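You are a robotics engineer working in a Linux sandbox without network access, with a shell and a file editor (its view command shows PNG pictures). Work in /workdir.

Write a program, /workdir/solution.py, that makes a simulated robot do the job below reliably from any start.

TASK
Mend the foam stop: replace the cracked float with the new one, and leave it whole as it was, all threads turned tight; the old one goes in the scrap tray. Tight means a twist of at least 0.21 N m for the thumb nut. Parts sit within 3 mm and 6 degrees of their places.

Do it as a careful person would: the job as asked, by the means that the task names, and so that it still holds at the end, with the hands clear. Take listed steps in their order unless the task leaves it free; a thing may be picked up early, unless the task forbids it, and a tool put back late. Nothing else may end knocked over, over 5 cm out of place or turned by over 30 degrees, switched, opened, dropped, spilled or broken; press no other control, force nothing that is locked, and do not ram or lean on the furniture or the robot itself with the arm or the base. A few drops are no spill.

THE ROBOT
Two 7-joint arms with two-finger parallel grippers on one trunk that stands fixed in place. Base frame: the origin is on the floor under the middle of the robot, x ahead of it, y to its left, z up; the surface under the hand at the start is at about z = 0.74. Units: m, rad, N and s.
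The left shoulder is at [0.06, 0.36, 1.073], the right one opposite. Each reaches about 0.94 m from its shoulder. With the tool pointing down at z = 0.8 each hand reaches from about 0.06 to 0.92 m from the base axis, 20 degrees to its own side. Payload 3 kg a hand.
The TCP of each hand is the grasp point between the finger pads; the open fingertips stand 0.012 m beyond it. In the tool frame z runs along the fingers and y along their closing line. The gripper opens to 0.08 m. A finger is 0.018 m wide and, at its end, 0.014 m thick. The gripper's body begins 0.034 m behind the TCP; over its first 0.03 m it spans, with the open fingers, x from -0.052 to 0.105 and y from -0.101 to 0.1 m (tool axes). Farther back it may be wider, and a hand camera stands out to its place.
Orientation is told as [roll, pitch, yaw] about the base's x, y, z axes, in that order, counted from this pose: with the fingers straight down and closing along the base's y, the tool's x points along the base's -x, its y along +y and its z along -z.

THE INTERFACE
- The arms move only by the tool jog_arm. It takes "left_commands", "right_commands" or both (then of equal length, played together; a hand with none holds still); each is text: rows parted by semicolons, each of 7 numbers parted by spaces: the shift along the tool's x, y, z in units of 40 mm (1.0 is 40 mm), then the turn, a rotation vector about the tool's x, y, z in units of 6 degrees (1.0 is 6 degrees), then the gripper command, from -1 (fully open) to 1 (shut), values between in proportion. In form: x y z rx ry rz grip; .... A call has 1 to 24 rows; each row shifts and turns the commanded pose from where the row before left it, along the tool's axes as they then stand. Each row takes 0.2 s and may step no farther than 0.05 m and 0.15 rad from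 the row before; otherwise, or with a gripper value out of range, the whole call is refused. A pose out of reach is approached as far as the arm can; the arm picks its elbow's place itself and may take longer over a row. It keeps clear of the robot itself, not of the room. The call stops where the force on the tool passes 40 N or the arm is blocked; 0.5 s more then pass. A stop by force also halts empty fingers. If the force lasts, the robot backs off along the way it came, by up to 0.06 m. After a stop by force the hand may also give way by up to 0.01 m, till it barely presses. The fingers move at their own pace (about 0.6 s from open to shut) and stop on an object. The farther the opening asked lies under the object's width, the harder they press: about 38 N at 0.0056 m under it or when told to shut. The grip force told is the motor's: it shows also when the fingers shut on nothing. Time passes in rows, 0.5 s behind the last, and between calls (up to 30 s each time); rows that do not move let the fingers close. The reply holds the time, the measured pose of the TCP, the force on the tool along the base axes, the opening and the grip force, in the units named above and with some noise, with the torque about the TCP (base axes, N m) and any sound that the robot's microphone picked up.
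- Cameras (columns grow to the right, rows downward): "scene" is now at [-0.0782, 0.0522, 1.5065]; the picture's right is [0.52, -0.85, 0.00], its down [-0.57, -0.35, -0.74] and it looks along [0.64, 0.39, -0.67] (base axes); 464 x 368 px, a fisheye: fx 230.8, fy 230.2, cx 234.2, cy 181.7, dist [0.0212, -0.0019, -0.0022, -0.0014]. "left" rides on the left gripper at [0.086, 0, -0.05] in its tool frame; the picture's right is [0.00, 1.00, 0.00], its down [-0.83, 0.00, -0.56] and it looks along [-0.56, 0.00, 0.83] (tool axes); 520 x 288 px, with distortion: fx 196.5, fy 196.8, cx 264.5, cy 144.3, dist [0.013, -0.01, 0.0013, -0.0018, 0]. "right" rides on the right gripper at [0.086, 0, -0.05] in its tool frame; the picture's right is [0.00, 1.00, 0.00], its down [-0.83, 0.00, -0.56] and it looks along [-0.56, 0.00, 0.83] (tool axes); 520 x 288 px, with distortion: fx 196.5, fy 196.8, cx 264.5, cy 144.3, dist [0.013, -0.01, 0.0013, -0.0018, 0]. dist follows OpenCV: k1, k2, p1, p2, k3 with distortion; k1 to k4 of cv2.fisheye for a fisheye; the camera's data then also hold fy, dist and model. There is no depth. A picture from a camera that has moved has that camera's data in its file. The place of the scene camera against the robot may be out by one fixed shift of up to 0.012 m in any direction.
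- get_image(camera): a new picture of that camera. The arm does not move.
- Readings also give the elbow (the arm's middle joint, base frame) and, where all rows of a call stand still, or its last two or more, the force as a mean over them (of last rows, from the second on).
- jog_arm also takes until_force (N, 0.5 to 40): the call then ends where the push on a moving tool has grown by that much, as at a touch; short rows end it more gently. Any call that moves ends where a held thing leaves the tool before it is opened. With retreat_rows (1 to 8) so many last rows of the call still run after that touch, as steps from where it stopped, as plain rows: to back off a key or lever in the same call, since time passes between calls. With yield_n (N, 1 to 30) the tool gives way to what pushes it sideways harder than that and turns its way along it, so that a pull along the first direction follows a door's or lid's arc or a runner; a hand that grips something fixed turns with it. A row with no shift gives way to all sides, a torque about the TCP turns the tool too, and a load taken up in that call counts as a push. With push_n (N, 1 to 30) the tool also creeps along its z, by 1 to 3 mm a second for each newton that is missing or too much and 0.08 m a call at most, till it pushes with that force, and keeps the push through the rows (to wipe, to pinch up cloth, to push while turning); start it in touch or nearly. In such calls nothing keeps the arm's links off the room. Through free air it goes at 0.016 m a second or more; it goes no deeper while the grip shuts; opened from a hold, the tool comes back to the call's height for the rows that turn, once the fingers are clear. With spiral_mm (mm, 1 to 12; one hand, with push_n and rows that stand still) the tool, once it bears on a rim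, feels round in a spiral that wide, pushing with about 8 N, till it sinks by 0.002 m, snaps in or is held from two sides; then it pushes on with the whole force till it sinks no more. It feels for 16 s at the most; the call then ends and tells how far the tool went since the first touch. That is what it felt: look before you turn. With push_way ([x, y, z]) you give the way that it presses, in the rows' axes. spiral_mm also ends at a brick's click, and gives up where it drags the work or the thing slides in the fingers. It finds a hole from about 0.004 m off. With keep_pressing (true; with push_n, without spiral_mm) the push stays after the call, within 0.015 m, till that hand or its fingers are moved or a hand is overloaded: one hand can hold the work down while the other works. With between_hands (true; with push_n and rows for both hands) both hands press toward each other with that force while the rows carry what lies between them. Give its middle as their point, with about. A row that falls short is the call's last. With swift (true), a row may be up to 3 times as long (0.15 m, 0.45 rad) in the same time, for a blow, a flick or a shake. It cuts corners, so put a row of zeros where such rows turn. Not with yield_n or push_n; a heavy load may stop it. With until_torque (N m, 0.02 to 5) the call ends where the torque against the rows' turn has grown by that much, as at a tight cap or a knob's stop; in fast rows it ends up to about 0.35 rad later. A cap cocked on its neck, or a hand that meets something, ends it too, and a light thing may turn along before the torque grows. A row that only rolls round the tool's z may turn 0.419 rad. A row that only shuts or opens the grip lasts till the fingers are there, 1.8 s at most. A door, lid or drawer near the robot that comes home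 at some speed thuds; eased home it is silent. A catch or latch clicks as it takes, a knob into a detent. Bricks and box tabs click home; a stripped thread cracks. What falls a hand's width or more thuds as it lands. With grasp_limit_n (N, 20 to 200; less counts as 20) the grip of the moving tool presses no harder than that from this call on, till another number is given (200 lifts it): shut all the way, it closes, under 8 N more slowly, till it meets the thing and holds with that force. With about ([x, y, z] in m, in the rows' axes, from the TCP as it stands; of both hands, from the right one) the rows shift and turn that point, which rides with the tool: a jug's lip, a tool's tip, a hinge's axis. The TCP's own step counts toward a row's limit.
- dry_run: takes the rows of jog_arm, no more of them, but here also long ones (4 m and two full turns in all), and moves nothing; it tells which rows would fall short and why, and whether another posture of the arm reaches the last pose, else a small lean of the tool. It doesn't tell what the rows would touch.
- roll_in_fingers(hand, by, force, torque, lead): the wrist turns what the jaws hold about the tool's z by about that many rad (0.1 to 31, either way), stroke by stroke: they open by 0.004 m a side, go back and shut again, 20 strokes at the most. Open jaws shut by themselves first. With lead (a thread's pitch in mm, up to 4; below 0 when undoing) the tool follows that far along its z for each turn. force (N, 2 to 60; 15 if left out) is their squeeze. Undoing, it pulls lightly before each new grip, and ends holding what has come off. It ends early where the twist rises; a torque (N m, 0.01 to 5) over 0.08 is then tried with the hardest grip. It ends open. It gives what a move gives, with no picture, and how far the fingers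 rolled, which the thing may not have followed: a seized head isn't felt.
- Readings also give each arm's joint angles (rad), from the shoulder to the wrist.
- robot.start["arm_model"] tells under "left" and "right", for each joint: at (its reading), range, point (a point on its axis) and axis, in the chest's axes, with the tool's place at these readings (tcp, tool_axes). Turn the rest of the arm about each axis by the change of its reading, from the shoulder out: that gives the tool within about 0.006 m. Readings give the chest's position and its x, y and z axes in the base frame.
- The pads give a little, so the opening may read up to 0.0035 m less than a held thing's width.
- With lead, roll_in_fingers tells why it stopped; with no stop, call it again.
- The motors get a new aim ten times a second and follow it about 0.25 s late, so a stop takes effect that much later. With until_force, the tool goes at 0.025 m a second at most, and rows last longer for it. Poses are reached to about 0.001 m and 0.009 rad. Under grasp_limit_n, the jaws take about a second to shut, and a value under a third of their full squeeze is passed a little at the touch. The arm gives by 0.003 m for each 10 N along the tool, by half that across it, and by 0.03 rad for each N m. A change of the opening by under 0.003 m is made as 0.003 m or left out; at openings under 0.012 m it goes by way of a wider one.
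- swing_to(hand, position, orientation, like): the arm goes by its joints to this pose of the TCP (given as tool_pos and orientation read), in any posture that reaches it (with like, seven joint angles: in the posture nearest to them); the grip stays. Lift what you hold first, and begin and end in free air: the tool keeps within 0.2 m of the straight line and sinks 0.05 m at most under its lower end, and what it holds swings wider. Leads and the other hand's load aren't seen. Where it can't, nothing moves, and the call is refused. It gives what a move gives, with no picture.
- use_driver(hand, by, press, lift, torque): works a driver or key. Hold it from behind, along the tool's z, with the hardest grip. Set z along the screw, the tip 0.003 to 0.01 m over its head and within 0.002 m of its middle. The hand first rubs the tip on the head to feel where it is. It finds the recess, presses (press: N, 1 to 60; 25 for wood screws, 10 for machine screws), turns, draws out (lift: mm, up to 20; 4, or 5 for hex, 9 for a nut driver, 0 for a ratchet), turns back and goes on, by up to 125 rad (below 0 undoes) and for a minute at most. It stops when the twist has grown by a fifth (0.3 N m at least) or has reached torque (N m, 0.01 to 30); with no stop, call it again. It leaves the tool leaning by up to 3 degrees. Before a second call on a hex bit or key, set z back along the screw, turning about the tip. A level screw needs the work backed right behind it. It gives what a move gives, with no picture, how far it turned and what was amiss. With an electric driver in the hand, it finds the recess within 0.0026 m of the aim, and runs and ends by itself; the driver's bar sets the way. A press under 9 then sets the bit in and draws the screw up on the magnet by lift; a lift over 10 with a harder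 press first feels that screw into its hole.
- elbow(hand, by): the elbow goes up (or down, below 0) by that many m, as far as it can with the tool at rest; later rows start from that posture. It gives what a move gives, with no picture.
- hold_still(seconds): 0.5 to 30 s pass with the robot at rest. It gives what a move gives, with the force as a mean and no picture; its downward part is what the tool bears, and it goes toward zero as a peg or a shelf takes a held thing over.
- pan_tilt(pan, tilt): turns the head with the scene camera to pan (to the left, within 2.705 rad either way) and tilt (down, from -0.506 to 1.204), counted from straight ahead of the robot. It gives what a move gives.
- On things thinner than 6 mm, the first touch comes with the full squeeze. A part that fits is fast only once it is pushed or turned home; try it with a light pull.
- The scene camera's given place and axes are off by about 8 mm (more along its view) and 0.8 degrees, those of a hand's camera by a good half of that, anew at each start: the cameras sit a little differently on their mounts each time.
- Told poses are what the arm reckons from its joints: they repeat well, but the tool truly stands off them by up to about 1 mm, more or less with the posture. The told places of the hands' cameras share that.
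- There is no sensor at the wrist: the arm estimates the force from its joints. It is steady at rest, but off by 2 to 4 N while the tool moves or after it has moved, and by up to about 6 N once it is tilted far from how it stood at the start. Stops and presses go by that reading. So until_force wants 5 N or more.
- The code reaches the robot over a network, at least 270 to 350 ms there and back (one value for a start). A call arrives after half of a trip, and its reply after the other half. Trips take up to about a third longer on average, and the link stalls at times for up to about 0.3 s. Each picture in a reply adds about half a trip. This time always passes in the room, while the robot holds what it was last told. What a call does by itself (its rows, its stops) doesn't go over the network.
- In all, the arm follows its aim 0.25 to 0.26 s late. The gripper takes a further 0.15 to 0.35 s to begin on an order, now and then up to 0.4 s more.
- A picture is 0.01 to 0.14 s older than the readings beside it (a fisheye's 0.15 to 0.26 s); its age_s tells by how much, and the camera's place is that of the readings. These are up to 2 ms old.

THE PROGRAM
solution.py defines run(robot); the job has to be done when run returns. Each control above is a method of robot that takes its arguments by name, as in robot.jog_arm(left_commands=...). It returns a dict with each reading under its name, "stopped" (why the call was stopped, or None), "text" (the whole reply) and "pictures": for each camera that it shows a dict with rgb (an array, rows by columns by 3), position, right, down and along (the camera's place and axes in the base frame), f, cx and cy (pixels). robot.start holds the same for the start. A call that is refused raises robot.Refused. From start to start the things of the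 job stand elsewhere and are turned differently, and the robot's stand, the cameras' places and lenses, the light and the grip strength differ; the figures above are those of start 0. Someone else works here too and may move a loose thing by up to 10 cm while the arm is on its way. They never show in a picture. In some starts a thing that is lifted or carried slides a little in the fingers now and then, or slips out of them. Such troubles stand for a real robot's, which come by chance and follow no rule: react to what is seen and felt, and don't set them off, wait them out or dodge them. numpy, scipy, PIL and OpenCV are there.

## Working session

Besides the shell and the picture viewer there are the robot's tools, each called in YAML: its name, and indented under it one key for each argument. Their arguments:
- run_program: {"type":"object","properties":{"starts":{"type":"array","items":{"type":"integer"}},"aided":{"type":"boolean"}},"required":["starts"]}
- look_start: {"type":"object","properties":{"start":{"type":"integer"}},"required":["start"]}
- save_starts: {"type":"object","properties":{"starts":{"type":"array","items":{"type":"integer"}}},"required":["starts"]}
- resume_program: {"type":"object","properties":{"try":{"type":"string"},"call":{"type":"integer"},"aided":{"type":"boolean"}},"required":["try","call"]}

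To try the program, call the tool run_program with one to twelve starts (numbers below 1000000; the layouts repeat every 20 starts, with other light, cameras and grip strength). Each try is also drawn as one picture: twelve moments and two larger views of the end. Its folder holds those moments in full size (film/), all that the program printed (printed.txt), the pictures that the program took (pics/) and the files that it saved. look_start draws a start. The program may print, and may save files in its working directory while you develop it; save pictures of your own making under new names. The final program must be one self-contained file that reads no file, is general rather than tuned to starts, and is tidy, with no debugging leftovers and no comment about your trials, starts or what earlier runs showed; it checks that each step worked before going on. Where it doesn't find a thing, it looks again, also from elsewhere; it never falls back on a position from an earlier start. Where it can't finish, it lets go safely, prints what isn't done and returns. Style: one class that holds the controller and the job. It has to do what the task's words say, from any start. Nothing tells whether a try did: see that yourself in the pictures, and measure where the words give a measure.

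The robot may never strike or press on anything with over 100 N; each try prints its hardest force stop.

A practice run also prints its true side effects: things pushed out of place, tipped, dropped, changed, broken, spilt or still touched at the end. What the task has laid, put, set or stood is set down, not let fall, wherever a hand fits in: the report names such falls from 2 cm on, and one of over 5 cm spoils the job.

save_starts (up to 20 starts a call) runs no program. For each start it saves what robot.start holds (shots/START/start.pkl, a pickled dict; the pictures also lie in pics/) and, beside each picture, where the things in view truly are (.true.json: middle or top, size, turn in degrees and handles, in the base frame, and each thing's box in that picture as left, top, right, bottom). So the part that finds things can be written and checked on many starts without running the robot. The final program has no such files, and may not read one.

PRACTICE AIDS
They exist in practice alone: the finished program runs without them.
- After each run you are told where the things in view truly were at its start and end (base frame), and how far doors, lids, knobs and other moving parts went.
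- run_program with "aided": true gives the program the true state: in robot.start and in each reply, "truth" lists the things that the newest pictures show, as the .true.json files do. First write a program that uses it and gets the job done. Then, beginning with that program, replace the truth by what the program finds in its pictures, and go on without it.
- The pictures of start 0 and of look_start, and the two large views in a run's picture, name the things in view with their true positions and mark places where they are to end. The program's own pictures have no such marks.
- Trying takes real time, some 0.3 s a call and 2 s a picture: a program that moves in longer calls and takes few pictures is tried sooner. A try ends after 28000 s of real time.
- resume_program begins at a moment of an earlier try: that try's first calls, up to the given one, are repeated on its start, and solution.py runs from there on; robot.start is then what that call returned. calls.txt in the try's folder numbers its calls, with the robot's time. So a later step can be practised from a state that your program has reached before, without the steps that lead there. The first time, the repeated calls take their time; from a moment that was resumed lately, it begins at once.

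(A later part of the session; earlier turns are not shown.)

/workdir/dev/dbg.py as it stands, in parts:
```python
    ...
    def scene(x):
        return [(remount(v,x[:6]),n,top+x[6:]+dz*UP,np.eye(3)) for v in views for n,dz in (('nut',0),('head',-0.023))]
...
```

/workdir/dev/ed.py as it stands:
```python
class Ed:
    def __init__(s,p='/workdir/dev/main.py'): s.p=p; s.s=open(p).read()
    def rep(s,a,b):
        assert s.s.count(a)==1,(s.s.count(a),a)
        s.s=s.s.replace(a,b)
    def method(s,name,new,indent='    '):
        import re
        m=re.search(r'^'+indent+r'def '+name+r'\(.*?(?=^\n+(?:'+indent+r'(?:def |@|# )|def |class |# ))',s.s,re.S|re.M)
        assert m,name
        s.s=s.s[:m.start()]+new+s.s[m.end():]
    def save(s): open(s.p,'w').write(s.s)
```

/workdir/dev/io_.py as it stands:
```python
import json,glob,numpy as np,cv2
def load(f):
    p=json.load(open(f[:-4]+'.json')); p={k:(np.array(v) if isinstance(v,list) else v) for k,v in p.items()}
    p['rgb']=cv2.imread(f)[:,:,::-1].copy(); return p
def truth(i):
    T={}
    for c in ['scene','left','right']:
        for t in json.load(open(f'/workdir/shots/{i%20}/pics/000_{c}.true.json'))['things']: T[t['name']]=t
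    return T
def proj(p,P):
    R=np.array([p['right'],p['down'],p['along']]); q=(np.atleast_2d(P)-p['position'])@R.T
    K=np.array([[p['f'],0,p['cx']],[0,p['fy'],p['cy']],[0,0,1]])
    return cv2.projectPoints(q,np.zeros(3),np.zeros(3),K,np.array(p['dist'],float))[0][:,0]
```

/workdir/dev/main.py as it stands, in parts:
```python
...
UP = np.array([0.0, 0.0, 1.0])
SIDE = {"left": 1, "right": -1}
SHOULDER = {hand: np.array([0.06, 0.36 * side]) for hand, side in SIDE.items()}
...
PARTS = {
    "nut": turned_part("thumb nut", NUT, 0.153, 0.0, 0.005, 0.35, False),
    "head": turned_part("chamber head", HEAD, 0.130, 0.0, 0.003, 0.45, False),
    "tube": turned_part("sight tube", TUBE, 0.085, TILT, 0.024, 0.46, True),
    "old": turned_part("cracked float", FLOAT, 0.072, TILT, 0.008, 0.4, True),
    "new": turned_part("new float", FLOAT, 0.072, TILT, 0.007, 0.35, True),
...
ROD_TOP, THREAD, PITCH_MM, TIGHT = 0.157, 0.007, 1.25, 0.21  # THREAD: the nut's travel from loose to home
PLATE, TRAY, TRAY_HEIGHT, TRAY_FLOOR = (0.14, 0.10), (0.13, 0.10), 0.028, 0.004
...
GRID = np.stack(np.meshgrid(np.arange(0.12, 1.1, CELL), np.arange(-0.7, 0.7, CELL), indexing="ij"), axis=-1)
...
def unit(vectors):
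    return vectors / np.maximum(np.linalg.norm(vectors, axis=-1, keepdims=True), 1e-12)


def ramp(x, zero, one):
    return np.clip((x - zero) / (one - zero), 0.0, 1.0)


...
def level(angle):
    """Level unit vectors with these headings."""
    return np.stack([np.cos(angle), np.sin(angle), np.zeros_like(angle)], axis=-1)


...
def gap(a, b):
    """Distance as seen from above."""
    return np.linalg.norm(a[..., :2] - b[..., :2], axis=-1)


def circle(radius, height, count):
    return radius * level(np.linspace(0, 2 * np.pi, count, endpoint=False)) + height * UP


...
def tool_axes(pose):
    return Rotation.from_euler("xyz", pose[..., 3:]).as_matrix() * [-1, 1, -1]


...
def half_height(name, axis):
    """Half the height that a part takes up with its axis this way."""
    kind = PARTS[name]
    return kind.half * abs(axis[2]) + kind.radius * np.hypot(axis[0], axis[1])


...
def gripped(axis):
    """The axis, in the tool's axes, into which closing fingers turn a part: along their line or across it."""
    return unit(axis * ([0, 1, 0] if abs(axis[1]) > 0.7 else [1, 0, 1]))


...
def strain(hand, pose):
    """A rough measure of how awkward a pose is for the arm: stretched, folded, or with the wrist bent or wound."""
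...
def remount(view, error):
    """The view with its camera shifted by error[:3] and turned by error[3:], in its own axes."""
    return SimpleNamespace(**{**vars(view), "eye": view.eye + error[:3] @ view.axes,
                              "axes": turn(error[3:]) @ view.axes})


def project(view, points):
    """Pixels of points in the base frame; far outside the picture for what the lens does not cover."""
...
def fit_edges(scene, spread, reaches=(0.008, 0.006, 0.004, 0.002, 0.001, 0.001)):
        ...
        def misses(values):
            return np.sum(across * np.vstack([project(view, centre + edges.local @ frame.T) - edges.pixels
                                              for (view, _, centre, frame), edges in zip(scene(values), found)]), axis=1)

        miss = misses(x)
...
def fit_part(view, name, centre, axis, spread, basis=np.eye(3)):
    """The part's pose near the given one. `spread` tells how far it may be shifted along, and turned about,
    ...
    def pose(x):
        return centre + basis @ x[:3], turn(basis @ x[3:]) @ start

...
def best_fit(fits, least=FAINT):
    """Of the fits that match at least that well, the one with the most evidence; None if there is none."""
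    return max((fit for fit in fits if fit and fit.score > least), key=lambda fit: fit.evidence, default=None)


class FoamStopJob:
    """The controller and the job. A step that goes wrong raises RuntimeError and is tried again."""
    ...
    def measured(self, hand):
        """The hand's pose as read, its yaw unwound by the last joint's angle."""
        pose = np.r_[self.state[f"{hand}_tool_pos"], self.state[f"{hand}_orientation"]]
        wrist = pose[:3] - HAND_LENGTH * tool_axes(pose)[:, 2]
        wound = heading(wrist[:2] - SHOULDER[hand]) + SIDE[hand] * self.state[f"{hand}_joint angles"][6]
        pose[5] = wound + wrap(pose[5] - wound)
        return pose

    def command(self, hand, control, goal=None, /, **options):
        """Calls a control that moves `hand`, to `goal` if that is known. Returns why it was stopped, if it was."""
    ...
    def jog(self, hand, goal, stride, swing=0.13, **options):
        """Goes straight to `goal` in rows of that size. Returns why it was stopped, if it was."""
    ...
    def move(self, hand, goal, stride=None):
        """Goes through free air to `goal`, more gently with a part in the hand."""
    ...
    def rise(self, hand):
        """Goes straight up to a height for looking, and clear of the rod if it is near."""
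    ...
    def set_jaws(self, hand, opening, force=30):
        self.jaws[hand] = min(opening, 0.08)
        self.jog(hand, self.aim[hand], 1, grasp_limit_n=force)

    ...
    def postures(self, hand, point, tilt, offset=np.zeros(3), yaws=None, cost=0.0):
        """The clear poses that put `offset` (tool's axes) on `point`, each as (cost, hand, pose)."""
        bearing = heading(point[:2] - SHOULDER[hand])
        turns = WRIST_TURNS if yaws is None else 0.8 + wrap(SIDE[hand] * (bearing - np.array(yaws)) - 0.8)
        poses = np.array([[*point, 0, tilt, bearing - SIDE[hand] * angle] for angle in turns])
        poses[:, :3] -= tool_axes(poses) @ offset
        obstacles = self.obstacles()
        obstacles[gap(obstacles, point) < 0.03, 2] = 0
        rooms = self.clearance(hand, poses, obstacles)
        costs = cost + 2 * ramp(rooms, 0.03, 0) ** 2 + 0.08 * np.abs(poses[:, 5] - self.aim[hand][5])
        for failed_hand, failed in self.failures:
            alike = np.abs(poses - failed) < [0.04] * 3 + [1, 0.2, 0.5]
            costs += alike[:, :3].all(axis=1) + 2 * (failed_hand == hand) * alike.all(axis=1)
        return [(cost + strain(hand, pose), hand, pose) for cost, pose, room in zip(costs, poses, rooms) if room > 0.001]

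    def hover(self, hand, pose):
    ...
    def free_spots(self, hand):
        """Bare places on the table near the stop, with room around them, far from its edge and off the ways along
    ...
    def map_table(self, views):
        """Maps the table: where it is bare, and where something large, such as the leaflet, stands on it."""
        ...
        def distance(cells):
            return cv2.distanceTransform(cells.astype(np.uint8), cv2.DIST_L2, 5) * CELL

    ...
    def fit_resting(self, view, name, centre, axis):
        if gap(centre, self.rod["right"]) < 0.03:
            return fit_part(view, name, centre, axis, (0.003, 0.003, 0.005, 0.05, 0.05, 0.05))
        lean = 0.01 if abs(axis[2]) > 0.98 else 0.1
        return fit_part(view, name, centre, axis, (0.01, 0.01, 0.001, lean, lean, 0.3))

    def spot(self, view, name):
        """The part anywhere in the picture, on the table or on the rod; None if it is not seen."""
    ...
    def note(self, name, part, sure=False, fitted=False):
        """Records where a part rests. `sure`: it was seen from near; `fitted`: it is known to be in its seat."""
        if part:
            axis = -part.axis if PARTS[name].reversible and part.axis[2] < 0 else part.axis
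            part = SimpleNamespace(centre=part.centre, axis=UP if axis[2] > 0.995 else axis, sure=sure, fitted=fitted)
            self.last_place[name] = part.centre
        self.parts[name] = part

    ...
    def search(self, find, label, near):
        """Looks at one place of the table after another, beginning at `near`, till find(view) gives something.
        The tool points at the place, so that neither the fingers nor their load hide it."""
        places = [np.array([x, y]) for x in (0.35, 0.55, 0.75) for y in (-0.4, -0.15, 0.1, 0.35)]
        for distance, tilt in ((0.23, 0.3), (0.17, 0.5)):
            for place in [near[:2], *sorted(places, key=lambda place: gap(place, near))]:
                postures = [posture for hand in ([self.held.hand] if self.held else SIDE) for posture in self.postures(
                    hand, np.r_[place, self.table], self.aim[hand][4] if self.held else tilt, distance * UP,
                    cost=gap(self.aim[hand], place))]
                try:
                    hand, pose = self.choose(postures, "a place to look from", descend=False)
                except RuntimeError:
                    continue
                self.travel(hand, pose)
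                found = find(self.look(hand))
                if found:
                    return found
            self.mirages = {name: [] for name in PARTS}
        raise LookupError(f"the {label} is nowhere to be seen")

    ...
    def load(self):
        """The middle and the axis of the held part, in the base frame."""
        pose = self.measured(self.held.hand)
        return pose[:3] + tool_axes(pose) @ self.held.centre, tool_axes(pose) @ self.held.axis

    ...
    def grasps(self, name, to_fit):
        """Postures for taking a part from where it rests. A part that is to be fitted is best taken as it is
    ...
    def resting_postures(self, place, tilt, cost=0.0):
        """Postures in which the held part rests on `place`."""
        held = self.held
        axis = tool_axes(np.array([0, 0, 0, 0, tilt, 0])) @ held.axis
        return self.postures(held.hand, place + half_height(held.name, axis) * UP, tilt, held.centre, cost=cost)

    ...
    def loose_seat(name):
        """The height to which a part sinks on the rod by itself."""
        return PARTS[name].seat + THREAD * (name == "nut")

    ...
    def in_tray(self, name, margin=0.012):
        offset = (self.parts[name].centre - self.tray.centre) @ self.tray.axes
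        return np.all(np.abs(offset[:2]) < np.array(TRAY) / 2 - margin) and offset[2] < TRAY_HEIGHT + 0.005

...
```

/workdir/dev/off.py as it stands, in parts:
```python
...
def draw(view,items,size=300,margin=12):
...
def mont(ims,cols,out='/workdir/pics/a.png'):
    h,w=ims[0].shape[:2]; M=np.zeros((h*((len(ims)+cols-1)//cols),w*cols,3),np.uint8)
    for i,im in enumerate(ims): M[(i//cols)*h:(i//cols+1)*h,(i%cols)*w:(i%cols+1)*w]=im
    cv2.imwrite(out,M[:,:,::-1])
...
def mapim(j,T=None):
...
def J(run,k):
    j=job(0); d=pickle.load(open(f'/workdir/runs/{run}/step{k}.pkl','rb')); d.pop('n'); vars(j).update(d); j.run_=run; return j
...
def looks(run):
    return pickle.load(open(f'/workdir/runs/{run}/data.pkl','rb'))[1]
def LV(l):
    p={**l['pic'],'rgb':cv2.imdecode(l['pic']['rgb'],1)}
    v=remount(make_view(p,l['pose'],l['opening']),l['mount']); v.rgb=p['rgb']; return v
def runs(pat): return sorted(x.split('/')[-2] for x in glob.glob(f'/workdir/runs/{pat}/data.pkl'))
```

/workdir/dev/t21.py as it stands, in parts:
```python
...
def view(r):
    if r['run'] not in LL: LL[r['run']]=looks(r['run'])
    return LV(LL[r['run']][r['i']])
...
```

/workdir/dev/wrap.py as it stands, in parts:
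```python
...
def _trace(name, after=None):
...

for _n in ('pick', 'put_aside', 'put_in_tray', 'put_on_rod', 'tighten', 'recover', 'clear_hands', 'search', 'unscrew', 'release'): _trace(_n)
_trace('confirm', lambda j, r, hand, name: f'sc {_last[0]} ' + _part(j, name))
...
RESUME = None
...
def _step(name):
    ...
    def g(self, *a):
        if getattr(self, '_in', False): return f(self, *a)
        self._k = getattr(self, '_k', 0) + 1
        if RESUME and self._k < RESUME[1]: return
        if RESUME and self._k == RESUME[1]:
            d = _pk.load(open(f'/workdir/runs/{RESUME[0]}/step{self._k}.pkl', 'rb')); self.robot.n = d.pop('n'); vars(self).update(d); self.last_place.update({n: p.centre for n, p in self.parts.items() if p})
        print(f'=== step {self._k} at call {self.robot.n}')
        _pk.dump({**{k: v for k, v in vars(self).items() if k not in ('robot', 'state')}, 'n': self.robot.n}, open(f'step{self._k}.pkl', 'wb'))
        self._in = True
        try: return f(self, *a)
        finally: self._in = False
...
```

```bash
cd /workdir/dev; cat > e10.py <<'EOF'
from ed import Ed
e=Ed()
e.rep('''HOVER = 0.085  # height over a grip from which a part is looked at
''','''HOVER = 0.085  # height over a grip from which a part is looked at
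SQUEEZE = 0.003  # the jaws close only this far under a part's width, so that they cannot flick it away
''')
e.rep('''        self.held = None
        self.chosen,''','''        self.fallen = set()  # parts that have fallen since they were last in the hand
        self.held = self.closed = None  # the part in the fingers, and the hand whose fingers are closed
        self.chosen,''')
e.rep('''self.state[f"{self.held.hand}_opening"] < 0.012):
            name, self.held = self.held.name, None
            self.last_place[name] = pose[:3]
''','''self.state[f"{self.held.hand}_grasp_force"] < 4):
            name, self.held = self.held.name, None
            self.last_place[name] = pose[:3]
            self.fallen.add(name)
''')
e.rep('''stride or (0.025 if self.held else 0.045), 0.1 if self.held else 0.13)''','''0.015 if self.held else 0.045, 0.1 if self.held else 0.13)''')
e.rep('''def move(self, hand, goal, stride=None):''','''def move(self, hand, goal):''')
e.rep('''    def set_jaws(self, hand, opening, force=30):
        self.jaws[hand] = min(opening, 0.08)
        self.jog(hand, self.aim[hand], 1, grasp_limit_n=force)
''','''    def close_jaws(self, hand, opening, force=30):
        self.jaws[hand], self.closed = opening, hand
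        self.jog(hand, self.aim[hand], 1, grasp_limit_n=force)

    def open_jaws(self, hand, opening):
        self.jaws[hand], self.closed = min(opening, 0.08), None
        self.jog(hand, self.aim[hand], 1)
''')
e.rep('''        self.set_jaws(hand, 0)
        self.parts[name] = None
        width, axis = self.state[f"{hand}_opening"], gripped(part.axis @ tool_axes(pose))
        if abs(width + 0.001 - 2 * (kind.half if axis[1] else kind.radius)) > 0.005:
            raise RuntimeError(f"the fingers have not got the {kind.label}")
''','''        axis = gripped(part.axis @ tool_axes(pose))
        width = 2 * (kind.half if axis[1] else kind.radius)
        self.close_jaws(hand, width - SQUEEZE)
        self.parts[name] = None
        if self.state[f"{hand}_grasp_force"] < 12 or self.state[f"{hand}_opening"] > width + 0.004:
            raise RuntimeError(f"the fingers have not got the {kind.label}")
        self.fallen.discard(name)
''')
e.rep('''        self.set_jaws(hand, width + 0.015)''','''        self.open_jaws(hand, width + 0.015)''')
e.rep('''        for hand in SIDE:
            if self.jaws[hand] == 0 and not (self.held and self.held.hand == hand):
                self.set_jaws(hand, max(self.state[f"{hand}_opening"] + 0.015, 0.045))
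                self.command(hand, "hold_still", seconds=2)
            self.rise(hand)
''','''        for hand in SIDE:
            if self.closed == hand and not self.held:
                self.open_jaws(hand, max(self.state[f"{hand}_opening"] + 0.018, 0.045))
                self.command(hand, "hold_still", seconds=2)
            self.rise(hand)
''')
e.rep('''        self.set_jaws(hand, 0, force=38)''','''        self.close_jaws(hand, 0, force=38)''')
e.rep('''        self.set_jaws(hand, 0.05)''','''        self.open_jaws(hand, 0.05)''')
e.rep('''            self.set_jaws(hand, 0.08)''','''            self.open_jaws(hand, 0.08)''')
e.rep('''    def in_tray(self, name, margin=0.012):
        offset = (self.parts[name].centre - self.tray.centre) @ self.tray.axes
        return np.all(np.abs(offset[:2]) < np.array(TRAY) / 2 - margin) and offset[2] < TRAY_HEIGHT + 0.005

    def is_on_rod(self, name):
        part = self.parts[name]
        return (gap(part.centre, self.rod["right"]) < 0.005 and part.axis[2] > 0.99
                and part.centre[2] < self.table + self.loose_seat(name) + 0.004)
''','''    def in_tray(self, name, margin):
        offset = (self.parts[name].centre - self.tray.centre) @ self.tray.axes
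        return np.all(np.abs(offset[:2]) < np.array(TRAY) / 2 - margin) and offset[2] < TRAY_HEIGHT + 0.005

    def is_scrapped(self, name):
        return name not in self.fallen and self.in_tray(name, 0.012)

    def is_on_rod(self, name):
        part = self.parts[name]
        return (name not in self.fallen and gap(part.centre, self.rod["right"]) < 0.005 and part.axis[2] > 0.99
                and part.centre[2] < self.table + self.loose_seat(name) + 0.004)
''')
e.rep('''self.put_in_tray, self.in_tray)''','''self.put_in_tray, self.is_scrapped)''')
# spots
e.rep('''        cost = (4 * gap(spots, self.rod[hand]) + ((gap(spots, SHOULDER[hand]) - 0.52) / 0.2) ** 2
                + 3 * ramp(room, 0.1, 0.04) ** 2 + 3 * ramp(apart, 0.11, 0.04) ** 2 + 3 * ramp(edge, 0.25, 0.05) ** 2
''','''        slender = PARTS[self.held.name].half / PARTS[self.held.name].radius
        cost = (4 * gap(spots, self.rod[hand]) + ((gap(spots, SHOULDER[hand]) - 0.52) / 0.2) ** 2
                + 3 * ramp(room, 0.1, 0.04) ** 2 + 3 * ramp(apart, 0.11, 0.04) ** 2
                + 4 * slender * ramp(edge, 0.35, 0.05) ** 2
''')
e.rep('''        self.edge_room = distance(self.surface)
''','''        self.edge_room = np.minimum(GRID[..., 0] - front, distance(self.surface) + 0.1)
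''')
e.rep('''        self.surface = (tall == 0) & (GRID[..., 0] >= front)
        tall[GRID[..., 0] < front + 0.1] = 0
''','''        self.surface = cv2.dilate(np.uint8((tall == 0) & (GRID[..., 0] >= front)), np.ones((17, 1)), anchor=(0, 0)) > 0
        tall[GRID[..., 0] < front + 0.1] = 0
''')
# leaning grasps
e.rep('''            axis = gripped(part.axis @ tool_axes(np.array([0, 0, 0, 0, tilt, yaw])))
''','''            lying = part.axis @ tool_axes(np.array([0, 0, 0, 0, tilt, yaw]))
            axis = gripped(lying)
''')
e.rep('''cost += 5 * abs(axis[1]) + (0''','''cost += 5 * abs(lying[1]) + (0''')
e.save()
EOF
python e10.py; grep -n 'set_jaws' main.py fault*.py; cat > t41.py <<'EOF'
from off import *
L=looks('024_start106'); j=J('024_start106',5); j.parts['old']=None
ims=[]
for l in L:
    if l['n'] in (122,125):
        v=LV(l); foot=j.rod['right']; res=[]
        for h in np.radians(np.arange(0,360,45)):
            ax=unit(UP+0.5*level(h))
            f=fit_part(v,'old',foot+0.150*UP+0.017*ax,ax,(0.004,0.004,0.004,0.2,0.2,0.2)); res.append(f)
            print(l['n'],round(np.degrees(h)),f.centre,f.axis,round(f.score,2),round(f.evidence,3))
        b=best_fit(res); ims.append(draw(v,[('old',b.centre,b.axis)]))
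mont(ims,2)
EOF
python t41.py
```

```text
fault.py:21:        self.set_jaws(hand, 0.08); self.set_jaws(hand, 0)
fault2.py:22:        self.held = None; self.set_jaws(hand, 0.08); self.rise(hand); self.held = h
fault2.py:23:        self.set_jaws(hand, 0)
122 0 [0.5293 0.1465 0.9057] [0.6367 0.0875 0.7662] 0.11 -0.052
122 45 [0.5292 0.1531 0.9047] [0.4162 0.4623 0.783 ] 0.08 -0.057
122 90 [0.5231 0.1574 0.9047] [0.0814 0.4509 0.8889] 0.08 -0.061
122 135 [0.5202 0.154  0.9049] [-0.337   0.4731  0.814 ] 0.12 -0.04
122 180 [0.5204 0.1474 0.9019] [-0.461   0.0385  0.8865] 0.14 -0.033
122 225 [0.5209 0.1432 0.9058] [-0.3639 -0.3064  0.8796] 0.21 -0.025
122 270 [0.5251 0.1412 0.906 ] [ 0.0674 -0.5093  0.8579] 0.72 0.151
122 315 [0.5277 0.1425 0.9066] [ 0.3884 -0.3378  0.8574] 0.2 -0.027
125 0 [0.5351 0.1464 0.9038] [0.4609 0.0144 0.8873] 0.07 -0.067
125 45 [0.5314 0.1512 0.904 ] [0.3727 0.3675 0.8521] 0.06 -0.065
125 90 [0.5241 0.155  0.9043] [-0.0218  0.5553  0.8314] 0.08 -0.065
125 135 [0.5206 0.1526 0.9039] [-0.3177  0.3608  0.8769] 0.08 -0.059
125 180 [0.5197 0.1476 0.9035] [-0.4974  0.0387  0.8666] 0.11 -0.046
125 225 [0.5217 0.141  0.9033] [-0.3301 -0.0728  0.9412] 0.09 -0.05
125 270 [0.5253 0.1415 0.9062] [ 0.0709 -0.5023  0.8618] 0.63 0.15
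125 315 [0.5298 0.1436 0.9036] [ 0.1511 -0.3771  0.9138] 0.14 -0.029
```

```bash
cd /workdir/dev; cat > e11.py <<'EOF'
from ed import Ed
e=Ed()
e.rep('''        self.surface = cv2.dilate(np.uint8((tall == 0) & (GRID[..., 0] >= front)), np.ones((17, 1)), anchor=(0, 0)) > 0
        tall[GRID[..., 0] < front + 0.1] = 0
''','''        tall[GRID[..., 0] < front + 0.1] = 0
        self.surface = (tall == 0) & (GRID[..., 0] > front - 0.05)
''')
e.rep('''        if gap(centre, self.rod["right"]) < 0.03:
            return fit_part(view, name, centre, axis, (0.003, 0.003, 0.005, 0.05, 0.05, 0.05))
        lean = 0.01 if abs(axis[2]) > 0.98 else 0.1
        return fit_part(view, name, centre, axis, (0.01, 0.01, 0.001, lean, lean, 0.3))
''','''        sway = 0.01 if abs(axis[2]) > 0.98 else 0.1
        if gap(centre, self.rod["right"]) < 0.03:
            return fit_part(view, name, centre, axis, (0.003, 0.003, 0.005, 0.04 + sway, 0.04 + sway, 0.04 + sway))
        return fit_part(view, name, centre, axis, (0.01, 0.01, 0.001, sway, sway, 0.3))
''')
e.rep('''        """The part anywhere in the picture, on the table or on the rod; None if it is not seen."""''','''        """The part anywhere in the picture: on the table, on the rod or cocked on its tip. None if it is not seen."""''')
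e.rep('''        first = best_fit((self.fit_resting(view, name, *pose) for pose in poses), least=0.15)
        if not first or gap(first.centre, foot) < 0.03:
            return best_fit([first], kind.plain)
        sight = (first.centre - view.eye) / (first.centre[2] - view.eye[2])
        poses = [(first.centre + (self.table + half_height(name, axis) - first.centre[2]) * sight + shift, axis)
                 for axis in resting_axes(name) for shift in circle(0.004 * abs(axis[2]), 0, 4 if axis[2] else 1)]
''','''        poses += [(foot + (ROD_TOP - 0.007) * UP + kind.half * axis, axis)
                  for slope in (0.27, 0.55) for axis in unit(circle(slope, 1, 12))]
        first = best_fit((self.fit_resting(view, name, *pose) for pose in poses), least=0.15)
        if not first:
            return None
        poses = [(first.centre, first.axis)]
        if gap(first.centre, foot) > 0.03:
            sight = (first.centre - view.eye) / (first.centre[2] - view.eye[2])
            poses += [(first.centre + (self.table + half_height(name, axis) - first.centre[2]) * sight + shift, axis)
                      for axis in resting_axes(name) for shift in circle(0.004 * abs(axis[2]), 0, 4 if axis[2] else 1)]
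''')
e.save()
EOF
python e11.py; cat > t42.py <<'EOF'
from off import *
for run,k,name,n0 in (('024_start106',5,'old',118),('024_start105',4,'tube',95)):
    L=looks(run); j=J(run,k); j.parts[name]=None
    j.map_table([LV(l) for l in L if l['step']==1]); ims=[]
    for l in L:
        if l['n']>n0:
            v=LV(l); t=time.time(); f=j.spot(v,name)
            print(run,l['n'],l['hand'],l['pose'].round(2),f and (f.centre,f.axis,round(f.score,2)),'%.1f s'%(time.time()-t))
            ims.append(cv2.resize(v.rgb,(390,216)))
mont(ims[:16],4)
EOF
python t42.py
```

```text
024_start106 122 right [ 0.46  0.16  0.96 -0.    0.31  2.93] (array([0.5251, 0.1412, 0.9061]), array([ 0.0679, -0.5092,  0.858 ]), np.float64(0.73)) 0.9 s
024_start106 125 right [ 0.48  0.12  0.96 -0.    0.3   2.85] (array([0.5253, 0.1414, 0.9062]), array([ 0.07  , -0.5012,  0.8625]), np.float64(0.63)) 1.0 s
024_start106 128 right [0.29 0.12 0.96 0.   0.3  2.84] None 0.2 s
024_start106 134 left [ 0.62  0.33  0.96 -0.    0.3  -0.29] None 0.3 s
024_start106 137 left [ 0.69  0.07  0.96 -0.    0.3  -2.72] None 0.3 s
024_start106 140 left [ 0.41  0.33  0.96 -0.    0.3  -0.29] None 0.2 s
024_start106 146 right [ 0.61 -0.12  0.96  0.    0.3   0.4 ] None 0.2 s
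024_start106 152 left [ 0.72  0.29  0.96 -0.    0.3  -2.11] None 0.5 s
024_start106 158 right [ 0.41 -0.13  0.96 -0.    0.3   0.37] None 0.3 s
024_start106 161 right [ 0.7  -0.1   0.96  0.    0.3   2.39] None 0.2 s
024_start106 164 right [ 0.54 -0.33  0.96 -0.    0.3   1.75] None 0.1 s
024_start106 167 right [ 0.41 -0.37  0.96  0.    0.3   0.39] None 0.5 s
024_start106 170 right [ 0.72 -0.34  0.96  0.    0.3   2.04] None 0.2 s
024_start106 176 left [ 0.53  0.07  0.89 -0.    0.5  -1.48] (array([0.5274, 0.1407, 0.9069]), array([ 0.0733, -0.5014,  0.8621]), np.float64(0.42)) 0.9 s
024_start106 179 left [ 0.53  0.02  0.89  0.    0.5  -1.8 ] None 0.3 s
024_start106 182 left [ 0.33  0.02  0.89  0.01  0.5  -1.77] None 0.3 s
024_start106 187 left [ 0.55  0.27  0.89 -0.    0.5  -1.59] None 0.2 s
024_start106 192 left [ 0.68  0.07  0.89  0.    0.5  -2.71] None 0.3 s
024_start106 197 left [ 0.42  0.31  0.89  0.    0.5  -0.56] None 0.2 s
024_start106 203 right [ 0.54 -0.07  0.89  0.    0.5   1.72] None 0.5 s
024_start106 209 left [ 0.71  0.28  0.89 -0.01  0.5  -2.11] None 0.4 s
024_start106 215 right [ 0.43 -0.12  0.89 -0.    0.5   0.36] None 0.2 s
024_start106 218 right [ 0.69 -0.09  0.89 -0.    0.5   2.38] None 0.2 s
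024_start106 221 right [ 0.53 -0.32  0.89 -0.    0.5   1.75] None 0.2 s
024_start106 224 right [ 0.41 -0.35  0.89 -0.    0.5   0.64] None 0.3 s
024_start106 227 right [ 0.71 -0.33  0.89  0.    0.5   2.04] None 0.2 s
024_start105 99 right [0.34 0.19 0.96 0.   0.3  2.82] None 0.4 s
024_start105 102 right [ 0.29  0.12  0.96 -0.01  0.3   2.84] None 0.4 s
024_start105 105 right [0.48 0.12 0.96 0.   0.29 2.85] None 0.9 s
024_start105 111 left [ 0.41  0.33  0.96  0.    0.3  -0.29] None 0.4 s
024_start105 114 left [ 0.55  0.28  0.96 -0.    0.3  -1.6 ] None 0.4 s
024_start105 120 right [ 0.41 -0.13  0.96 -0.    0.3   0.37] None 0.3 s
024_start105 123 right [ 0.61 -0.12  0.96  0.    0.3   0.4 ] None 0.4 s
024_start105 129 left [ 0.69  0.07  0.96 -0.    0.3  -2.72] None 0.4 s
024_start105 135 right [ 0.7  -0.1   0.96 -0.    0.3   2.39] None 0.4 s
024_start105 138 right [ 0.42 -0.39  0.96  0.    0.3   0.12] None 0.4 s
024_start105 141 right [ 0.62 -0.39  0.96 -0.    0.3   0.18] None 0.3 s
024_start105 144 right [ 0.72 -0.34  0.96 -0.    0.3   2.04] None 0.3 s
024_start105 150 left [ 0.48  0.13  0.89  0.    0.5  -0.51] None 0.6 s
024_start105 155 left [ 0.41  0.05  0.89  0.    0.5  -0.73] None 0.4 s
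024_start105 160 left [ 0.51  0.03  0.89  0.    0.5  -2.05] None 0.8 s
024_start105 165 left [ 0.42  0.31  0.89  0.    0.5  -0.56] None 0.4 s
024_start105 168 left [ 0.55  0.27  0.89 -0.    0.5  -1.59] None 0.3 s
024_start105 174 right [ 0.43 -0.12  0.89 -0.    0.5   0.36] None 0.3 s
024_start105 177 right [ 0.54 -0.07  0.89  0.01  0.5   1.72] None 0.5 s
024_start105 182 right [ 0.67  0.09  0.89 -0.    0.5   3.2 ] None 0.4 s
024_start105 185 right [ 0.68 -0.11  0.89 -0.01  0.5   2.65] None 0.4 s
024_start105 188 right [ 0.42 -0.35  0.89  0.    0.49  0.65] None 0.3 s
024_start105 191 right [ 0.61 -0.35  0.89  0.    0.51  0.7 ] None 0.3 s
024_start105 194 right [ 0.71 -0.33  0.89  0.    0.5   2.04] None 0.3 s
```

View /workdir/pics/a.png

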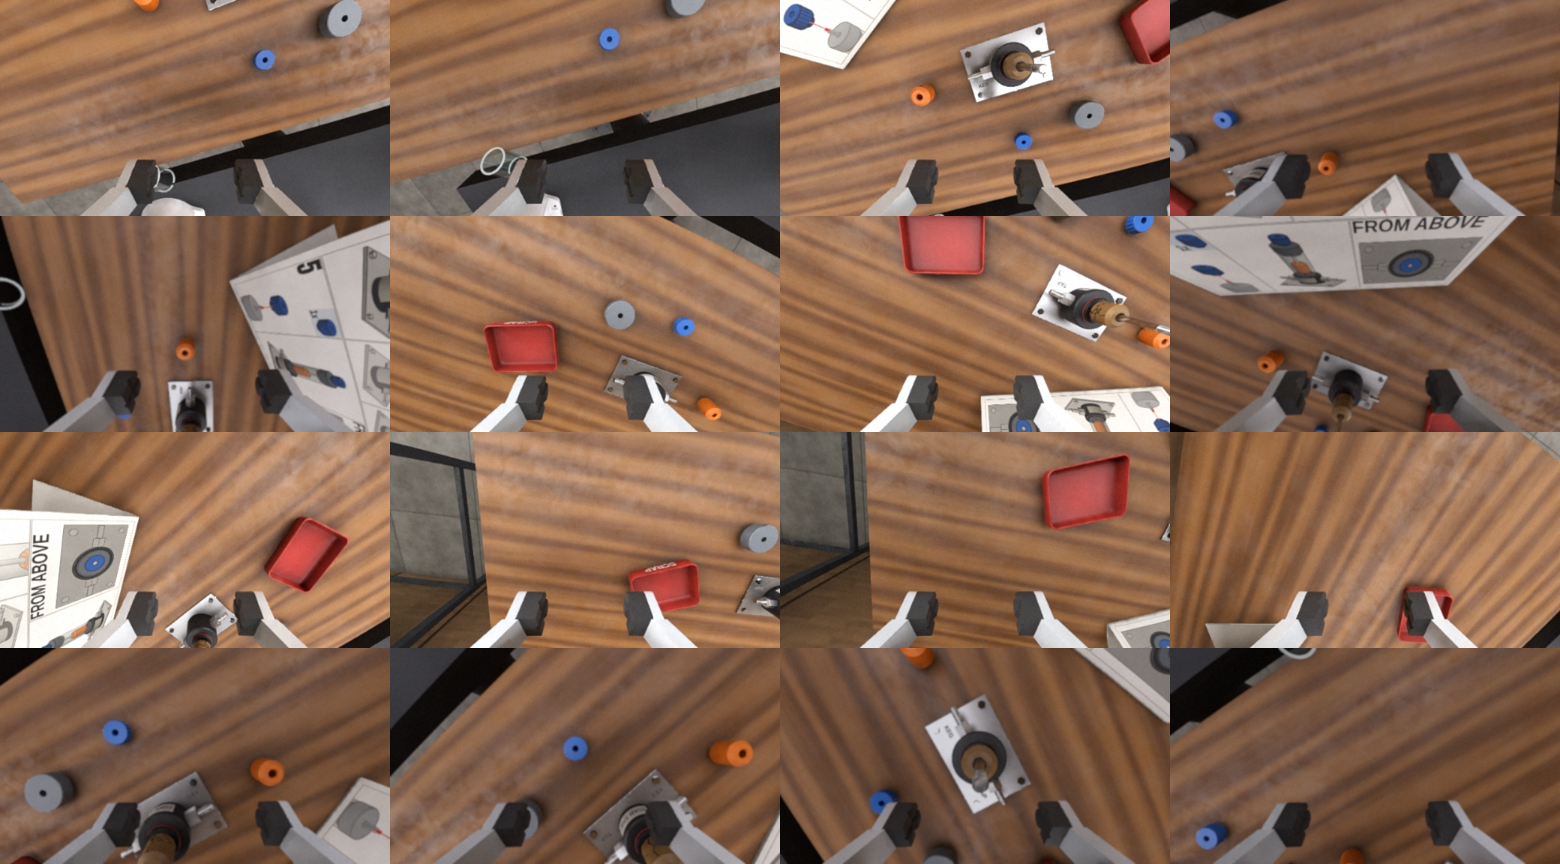

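```bash
cd /workdir/dev; python - <<'EOF'
from ed import Ed
e=Ed()
e.rep('for x in (0.35, 0.55, 0.75) for y','for x in (0.25, 0.42, 0.6, 0.78) for y')
e.rep('''            return np.sum(across * np.vstack([project(view, centre + edges.local @ frame.T) - edges.pixels
                                              for (view, _, centre, frame), edges in zip(scene(values), found)]), axis=1)
''','''            offsets = [project(view, centre + edges.local @ frame.T) - edges.pixels
                       for (view, _, centre, frame), edges in zip(scene(values), found)]
            return np.sum(across * np.vstack(offsets), axis=1)
''')
e.rep('''        return [(cost + strain(hand, pose), hand, pose) for cost, pose, room in zip(costs, poses, rooms) if room > 0.001]
''','''        return [(costs[i] + strain(hand, poses[i]), hand, poses[i]) for i in np.flatnonzero(rooms > 0.001)]
''')
e.save()
s=open('wrap.py').read()
s=s.replace("""self.last_place.update({n: p.centre for n, p in self.parts.items() if p})
""","""self.last_place.update({n: p.centre for n, p in self.parts.items() if p})
            self.aim = {h: self.measured(h) for h in SIDE}
            self.map_table([remount(_mv({**l['pic'], 'rgb': cv2.imdecode(l['pic']['rgb'], 1)}, l['pose'], l['opening']), l['mount']) for l in _pk.load(open(f'/workdir/runs/{RESUME[0]}/data.pkl', 'rb'))[1] if l['step'] == 1])
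            if len(RESUME) > 2: self.parts[RESUME[2]] = None; self.last_place[RESUME[2]] = self.aim[RESUME[3]][:3]
""")
s=s.replace("for _n in ('pick',","_trace('close_jaws', lambda j, r, hand, o: f'{o:.4f} -> {j.state[hand + \"_opening\"]} {j.state[hand + \"_grasp_force\"]} N')\nfor _n in ('pick',")
open('wrap.py','w').write(s)
EOF
awk 'length>120{print FILENAME": "FNR": "length}' main.py
cat > fault3.py <<'EOF'


# ---- practice only: lets parts fall beside the rod, to exercise the recovery
PLAN = None
_move = FoamStopJob.move
def _faulty(self, hand, goal):
    global PLAN, _rng
    if PLAN is None:
        _rng = np.random.default_rng(int(1e4 * abs(self.robot.start['left_tool_pos'][0] + 7 * self.robot.start['right_tool_pos'][1])) + SEED)
        PLAN = {k: _rng.uniform(*OFF) for k in STEPS if _rng.random() < CHANCE}
        print('PLAN', PLAN)
    start = self.aim[hand]
    if self.held and self._k in PLAN and gap(goal, start) > 0.05:
        rod = self.rod[hand]; d = PLAN[self._k] * (2 if self.held.name == 'tube' else 1) / gap(goal, start)
        f = d if gap(start, rod) < 0.01 else 1 - d if gap(goal, rod) < 0.01 else None
        if f is not None:
            off = PLAN.pop(self._k)
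            self.jog(hand, start + f * (goal - start), 0.015)
            print(f'FAULT drop {self.held.name} off {off:.4f} at {self.aim[hand]}')
            self.jaws[hand] = self.held.width + 0.004; self.jog(hand, self.aim[hand], 1); self.jog(hand, self.aim[hand], 1)
    return _move(self, hand, goal)
FoamStopJob.move = _faulty
SEED, OFF, STEPS, CHANCE = 0, (0.002, 0.014), range(2, 10), 0.55
EOF
cat > t43.py <<'EOF'
from off import *
ims=[]
for run in runs('024_*')+runs('023_start7[2-8]')+runs('023_start80'):
    L=looks(run); j=J(run,2); j.map_table([LV(l) for l in L if l['step']==1]); out=[]
    for name in ('nut','head','tube'):
        kind=PARTS[name]; c,hand,pose=min(j.grasps(name,False),key=lambda p:p[0]); j.aim[hand]=pose
        j.held=SimpleNamespace(hand=hand,name=name,width=2*kind.radius,centre=-kind.rise*UP@tool_axes(pose),axis=UP@tool_axes(pose)); j.parts[name]=None
        P=[p for cost,spot in j.free_spots(hand) for p in j.resting_postures(spot,kind.tilt,cost)]
        c,hand,pose=min(P,key=lambda p:p[0]); j.held=None
        j.note(name,SimpleNamespace(centre=np.r_[pose[:2],j.table+kind.half],axis=UP),sure=True)
        out.append(f'{name} {hand[0]} {pose[:2].round(2)} {c:.2f}')
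    j.parts['old']=None
    P=j.grasps('new',True) if j.parts['new'] else []
    print(run,j.rod['right'][:2].round(2),*out,'| new',len(P),P and '%.2f'%min(p[0] for p in P))
    ims.append(cv2.resize(mapim(j),(400,280),interpolation=cv2.INTER_AREA))
mont(ims,4)
EOF
python t43.py
```

```text
024_start101 [0.62 0.05] nut r [ 0.71 -0.26] 2.01 head r [ 0.46 -0.05] 1.92 tube r [ 0.67 -0.38] 2.13 | new 84 0.37
024_start102 [ 0.63 -0.  ] nut r [ 0.56 -0.17] 1.07 head r [ 0.6 -0.3] 1.35 tube r [ 0.65 -0.43] 1.93 | new 69 3.78
024_start103 [ 0.62 -0.1 ] nut r [ 0.62 -0.28] 0.91 head r [ 0.62 -0.41] 1.37 tube r [0.6  0.08] 1.94 | new 121 0.09
024_start104 [0.52 0.1 ] nut r [ 0.48 -0.07] 1.05 head r [ 0.56 -0.26] 1.52 tube r [ 0.69 -0.28] 2.09 | new 107 0.07
024_start105 [0.52 0.05] nut r [ 0.65 -0.11] 1.46 head r [0.37 0.06] 1.45 tube r [ 0.69 -0.22] 1.90 | new 140 0.19
024_start106 [0.52 0.15] nut l [0.56 0.33] 0.78 head l [0.56 0.46] 1.26 tube r [ 0.58 -0.24] 1.66 | new 144 0.24
024_start107 [0.63 0.1 ] nut l [0.6  0.41] 1.42 head l [0.48 0.08] 1.46 tube r [ 0.62 -0.13] 1.35 | new 152 0.73
024_start108 [0.62 0.1 ] nut l [0.6  0.29] 0.90 head l [0.6  0.41] 1.38 tube r [ 0.62 -0.24] 1.64 | new 112 0.26
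024_start109 [0.53 0.15] nut l [0.54 0.33] 0.96 head l [0.52 0.46] 1.44 tube r [ 0.65 -0.05] 1.51 | new 106 0.18
024_start110 [0.58 0.05] nut r [ 0.46 -0.09] 1.57 head r [0.44 0.04] 1.47 tube r [ 0.6  -0.38] 1.86 | new 52 0.78
024_start116 [0.67 0.05] nut l [0.62 0.22] 1.08 head l [0.65 0.35] 1.44 tube r [ 0.69 -0.36] 2.10 | new 118 0.31
024_start119 [0.52 0.1 ] nut r [ 0.5  -0.09] 1.11 head r [ 0.56 -0.2 ] 1.33 tube r [ 0.65 -0.3 ] 1.88 | new 29 1.37
023_start72 [0.52 0.05] nut r [ 0.56 -0.13] 0.82 head r [ 0.56 -0.26] 1.31 tube r [ 0.69 -0.26] 1.87 | new 162 0.02
023_start73 [0.53 0.1 ] nut r [ 0.46 -0.07] 1.24 head r [0.37 0.08] 1.56 tube r [ 0.56 -0.3 ] 1.77 | new 159 0.10
023_start74 [ 0.58 -0.05] nut r [ 0.54 -0.22] 1.05 head r [ 0.44 -0.03] 1.36 tube r [ 0.58 -0.36] 1.43 | new 168 0.17
023_start75 [0.53 0.1 ] nut r [ 0.46 -0.07] 1.15 head r [0.37 0.08] 1.43 tube r [ 0.56 -0.32] 1.83 | new 147 0.48
023_start76 [0.67 0.05] nut l [0.62 0.22] 1.05 head l [0.65 0.35] 1.42 tube r [ 0.69 -0.36] 2.08 | new 117 0.31
023_start77 [ 0.63 -0.  ] nut r [ 0.48 -0.03] 1.62 head r [0.48 0.1 ] 1.77 tube r [ 0.67 -0.41] 1.92 | new 161 0.49
023_start78 [0.52 0.1 ] nut r [ 0.41 -0.03] 1.70 head r [0.37 0.1 ] 1.52 tube r [ 0.6  -0.32] 1.86 | new 168 0.30
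023_start80 [0.53 0.1 ] nut r [ 0.5  -0.09] 0.97 head r [ 0.54 -0.22] 1.38 tube r [ 0.65 -0.3 ] 1.87 | new 79 0.90
```

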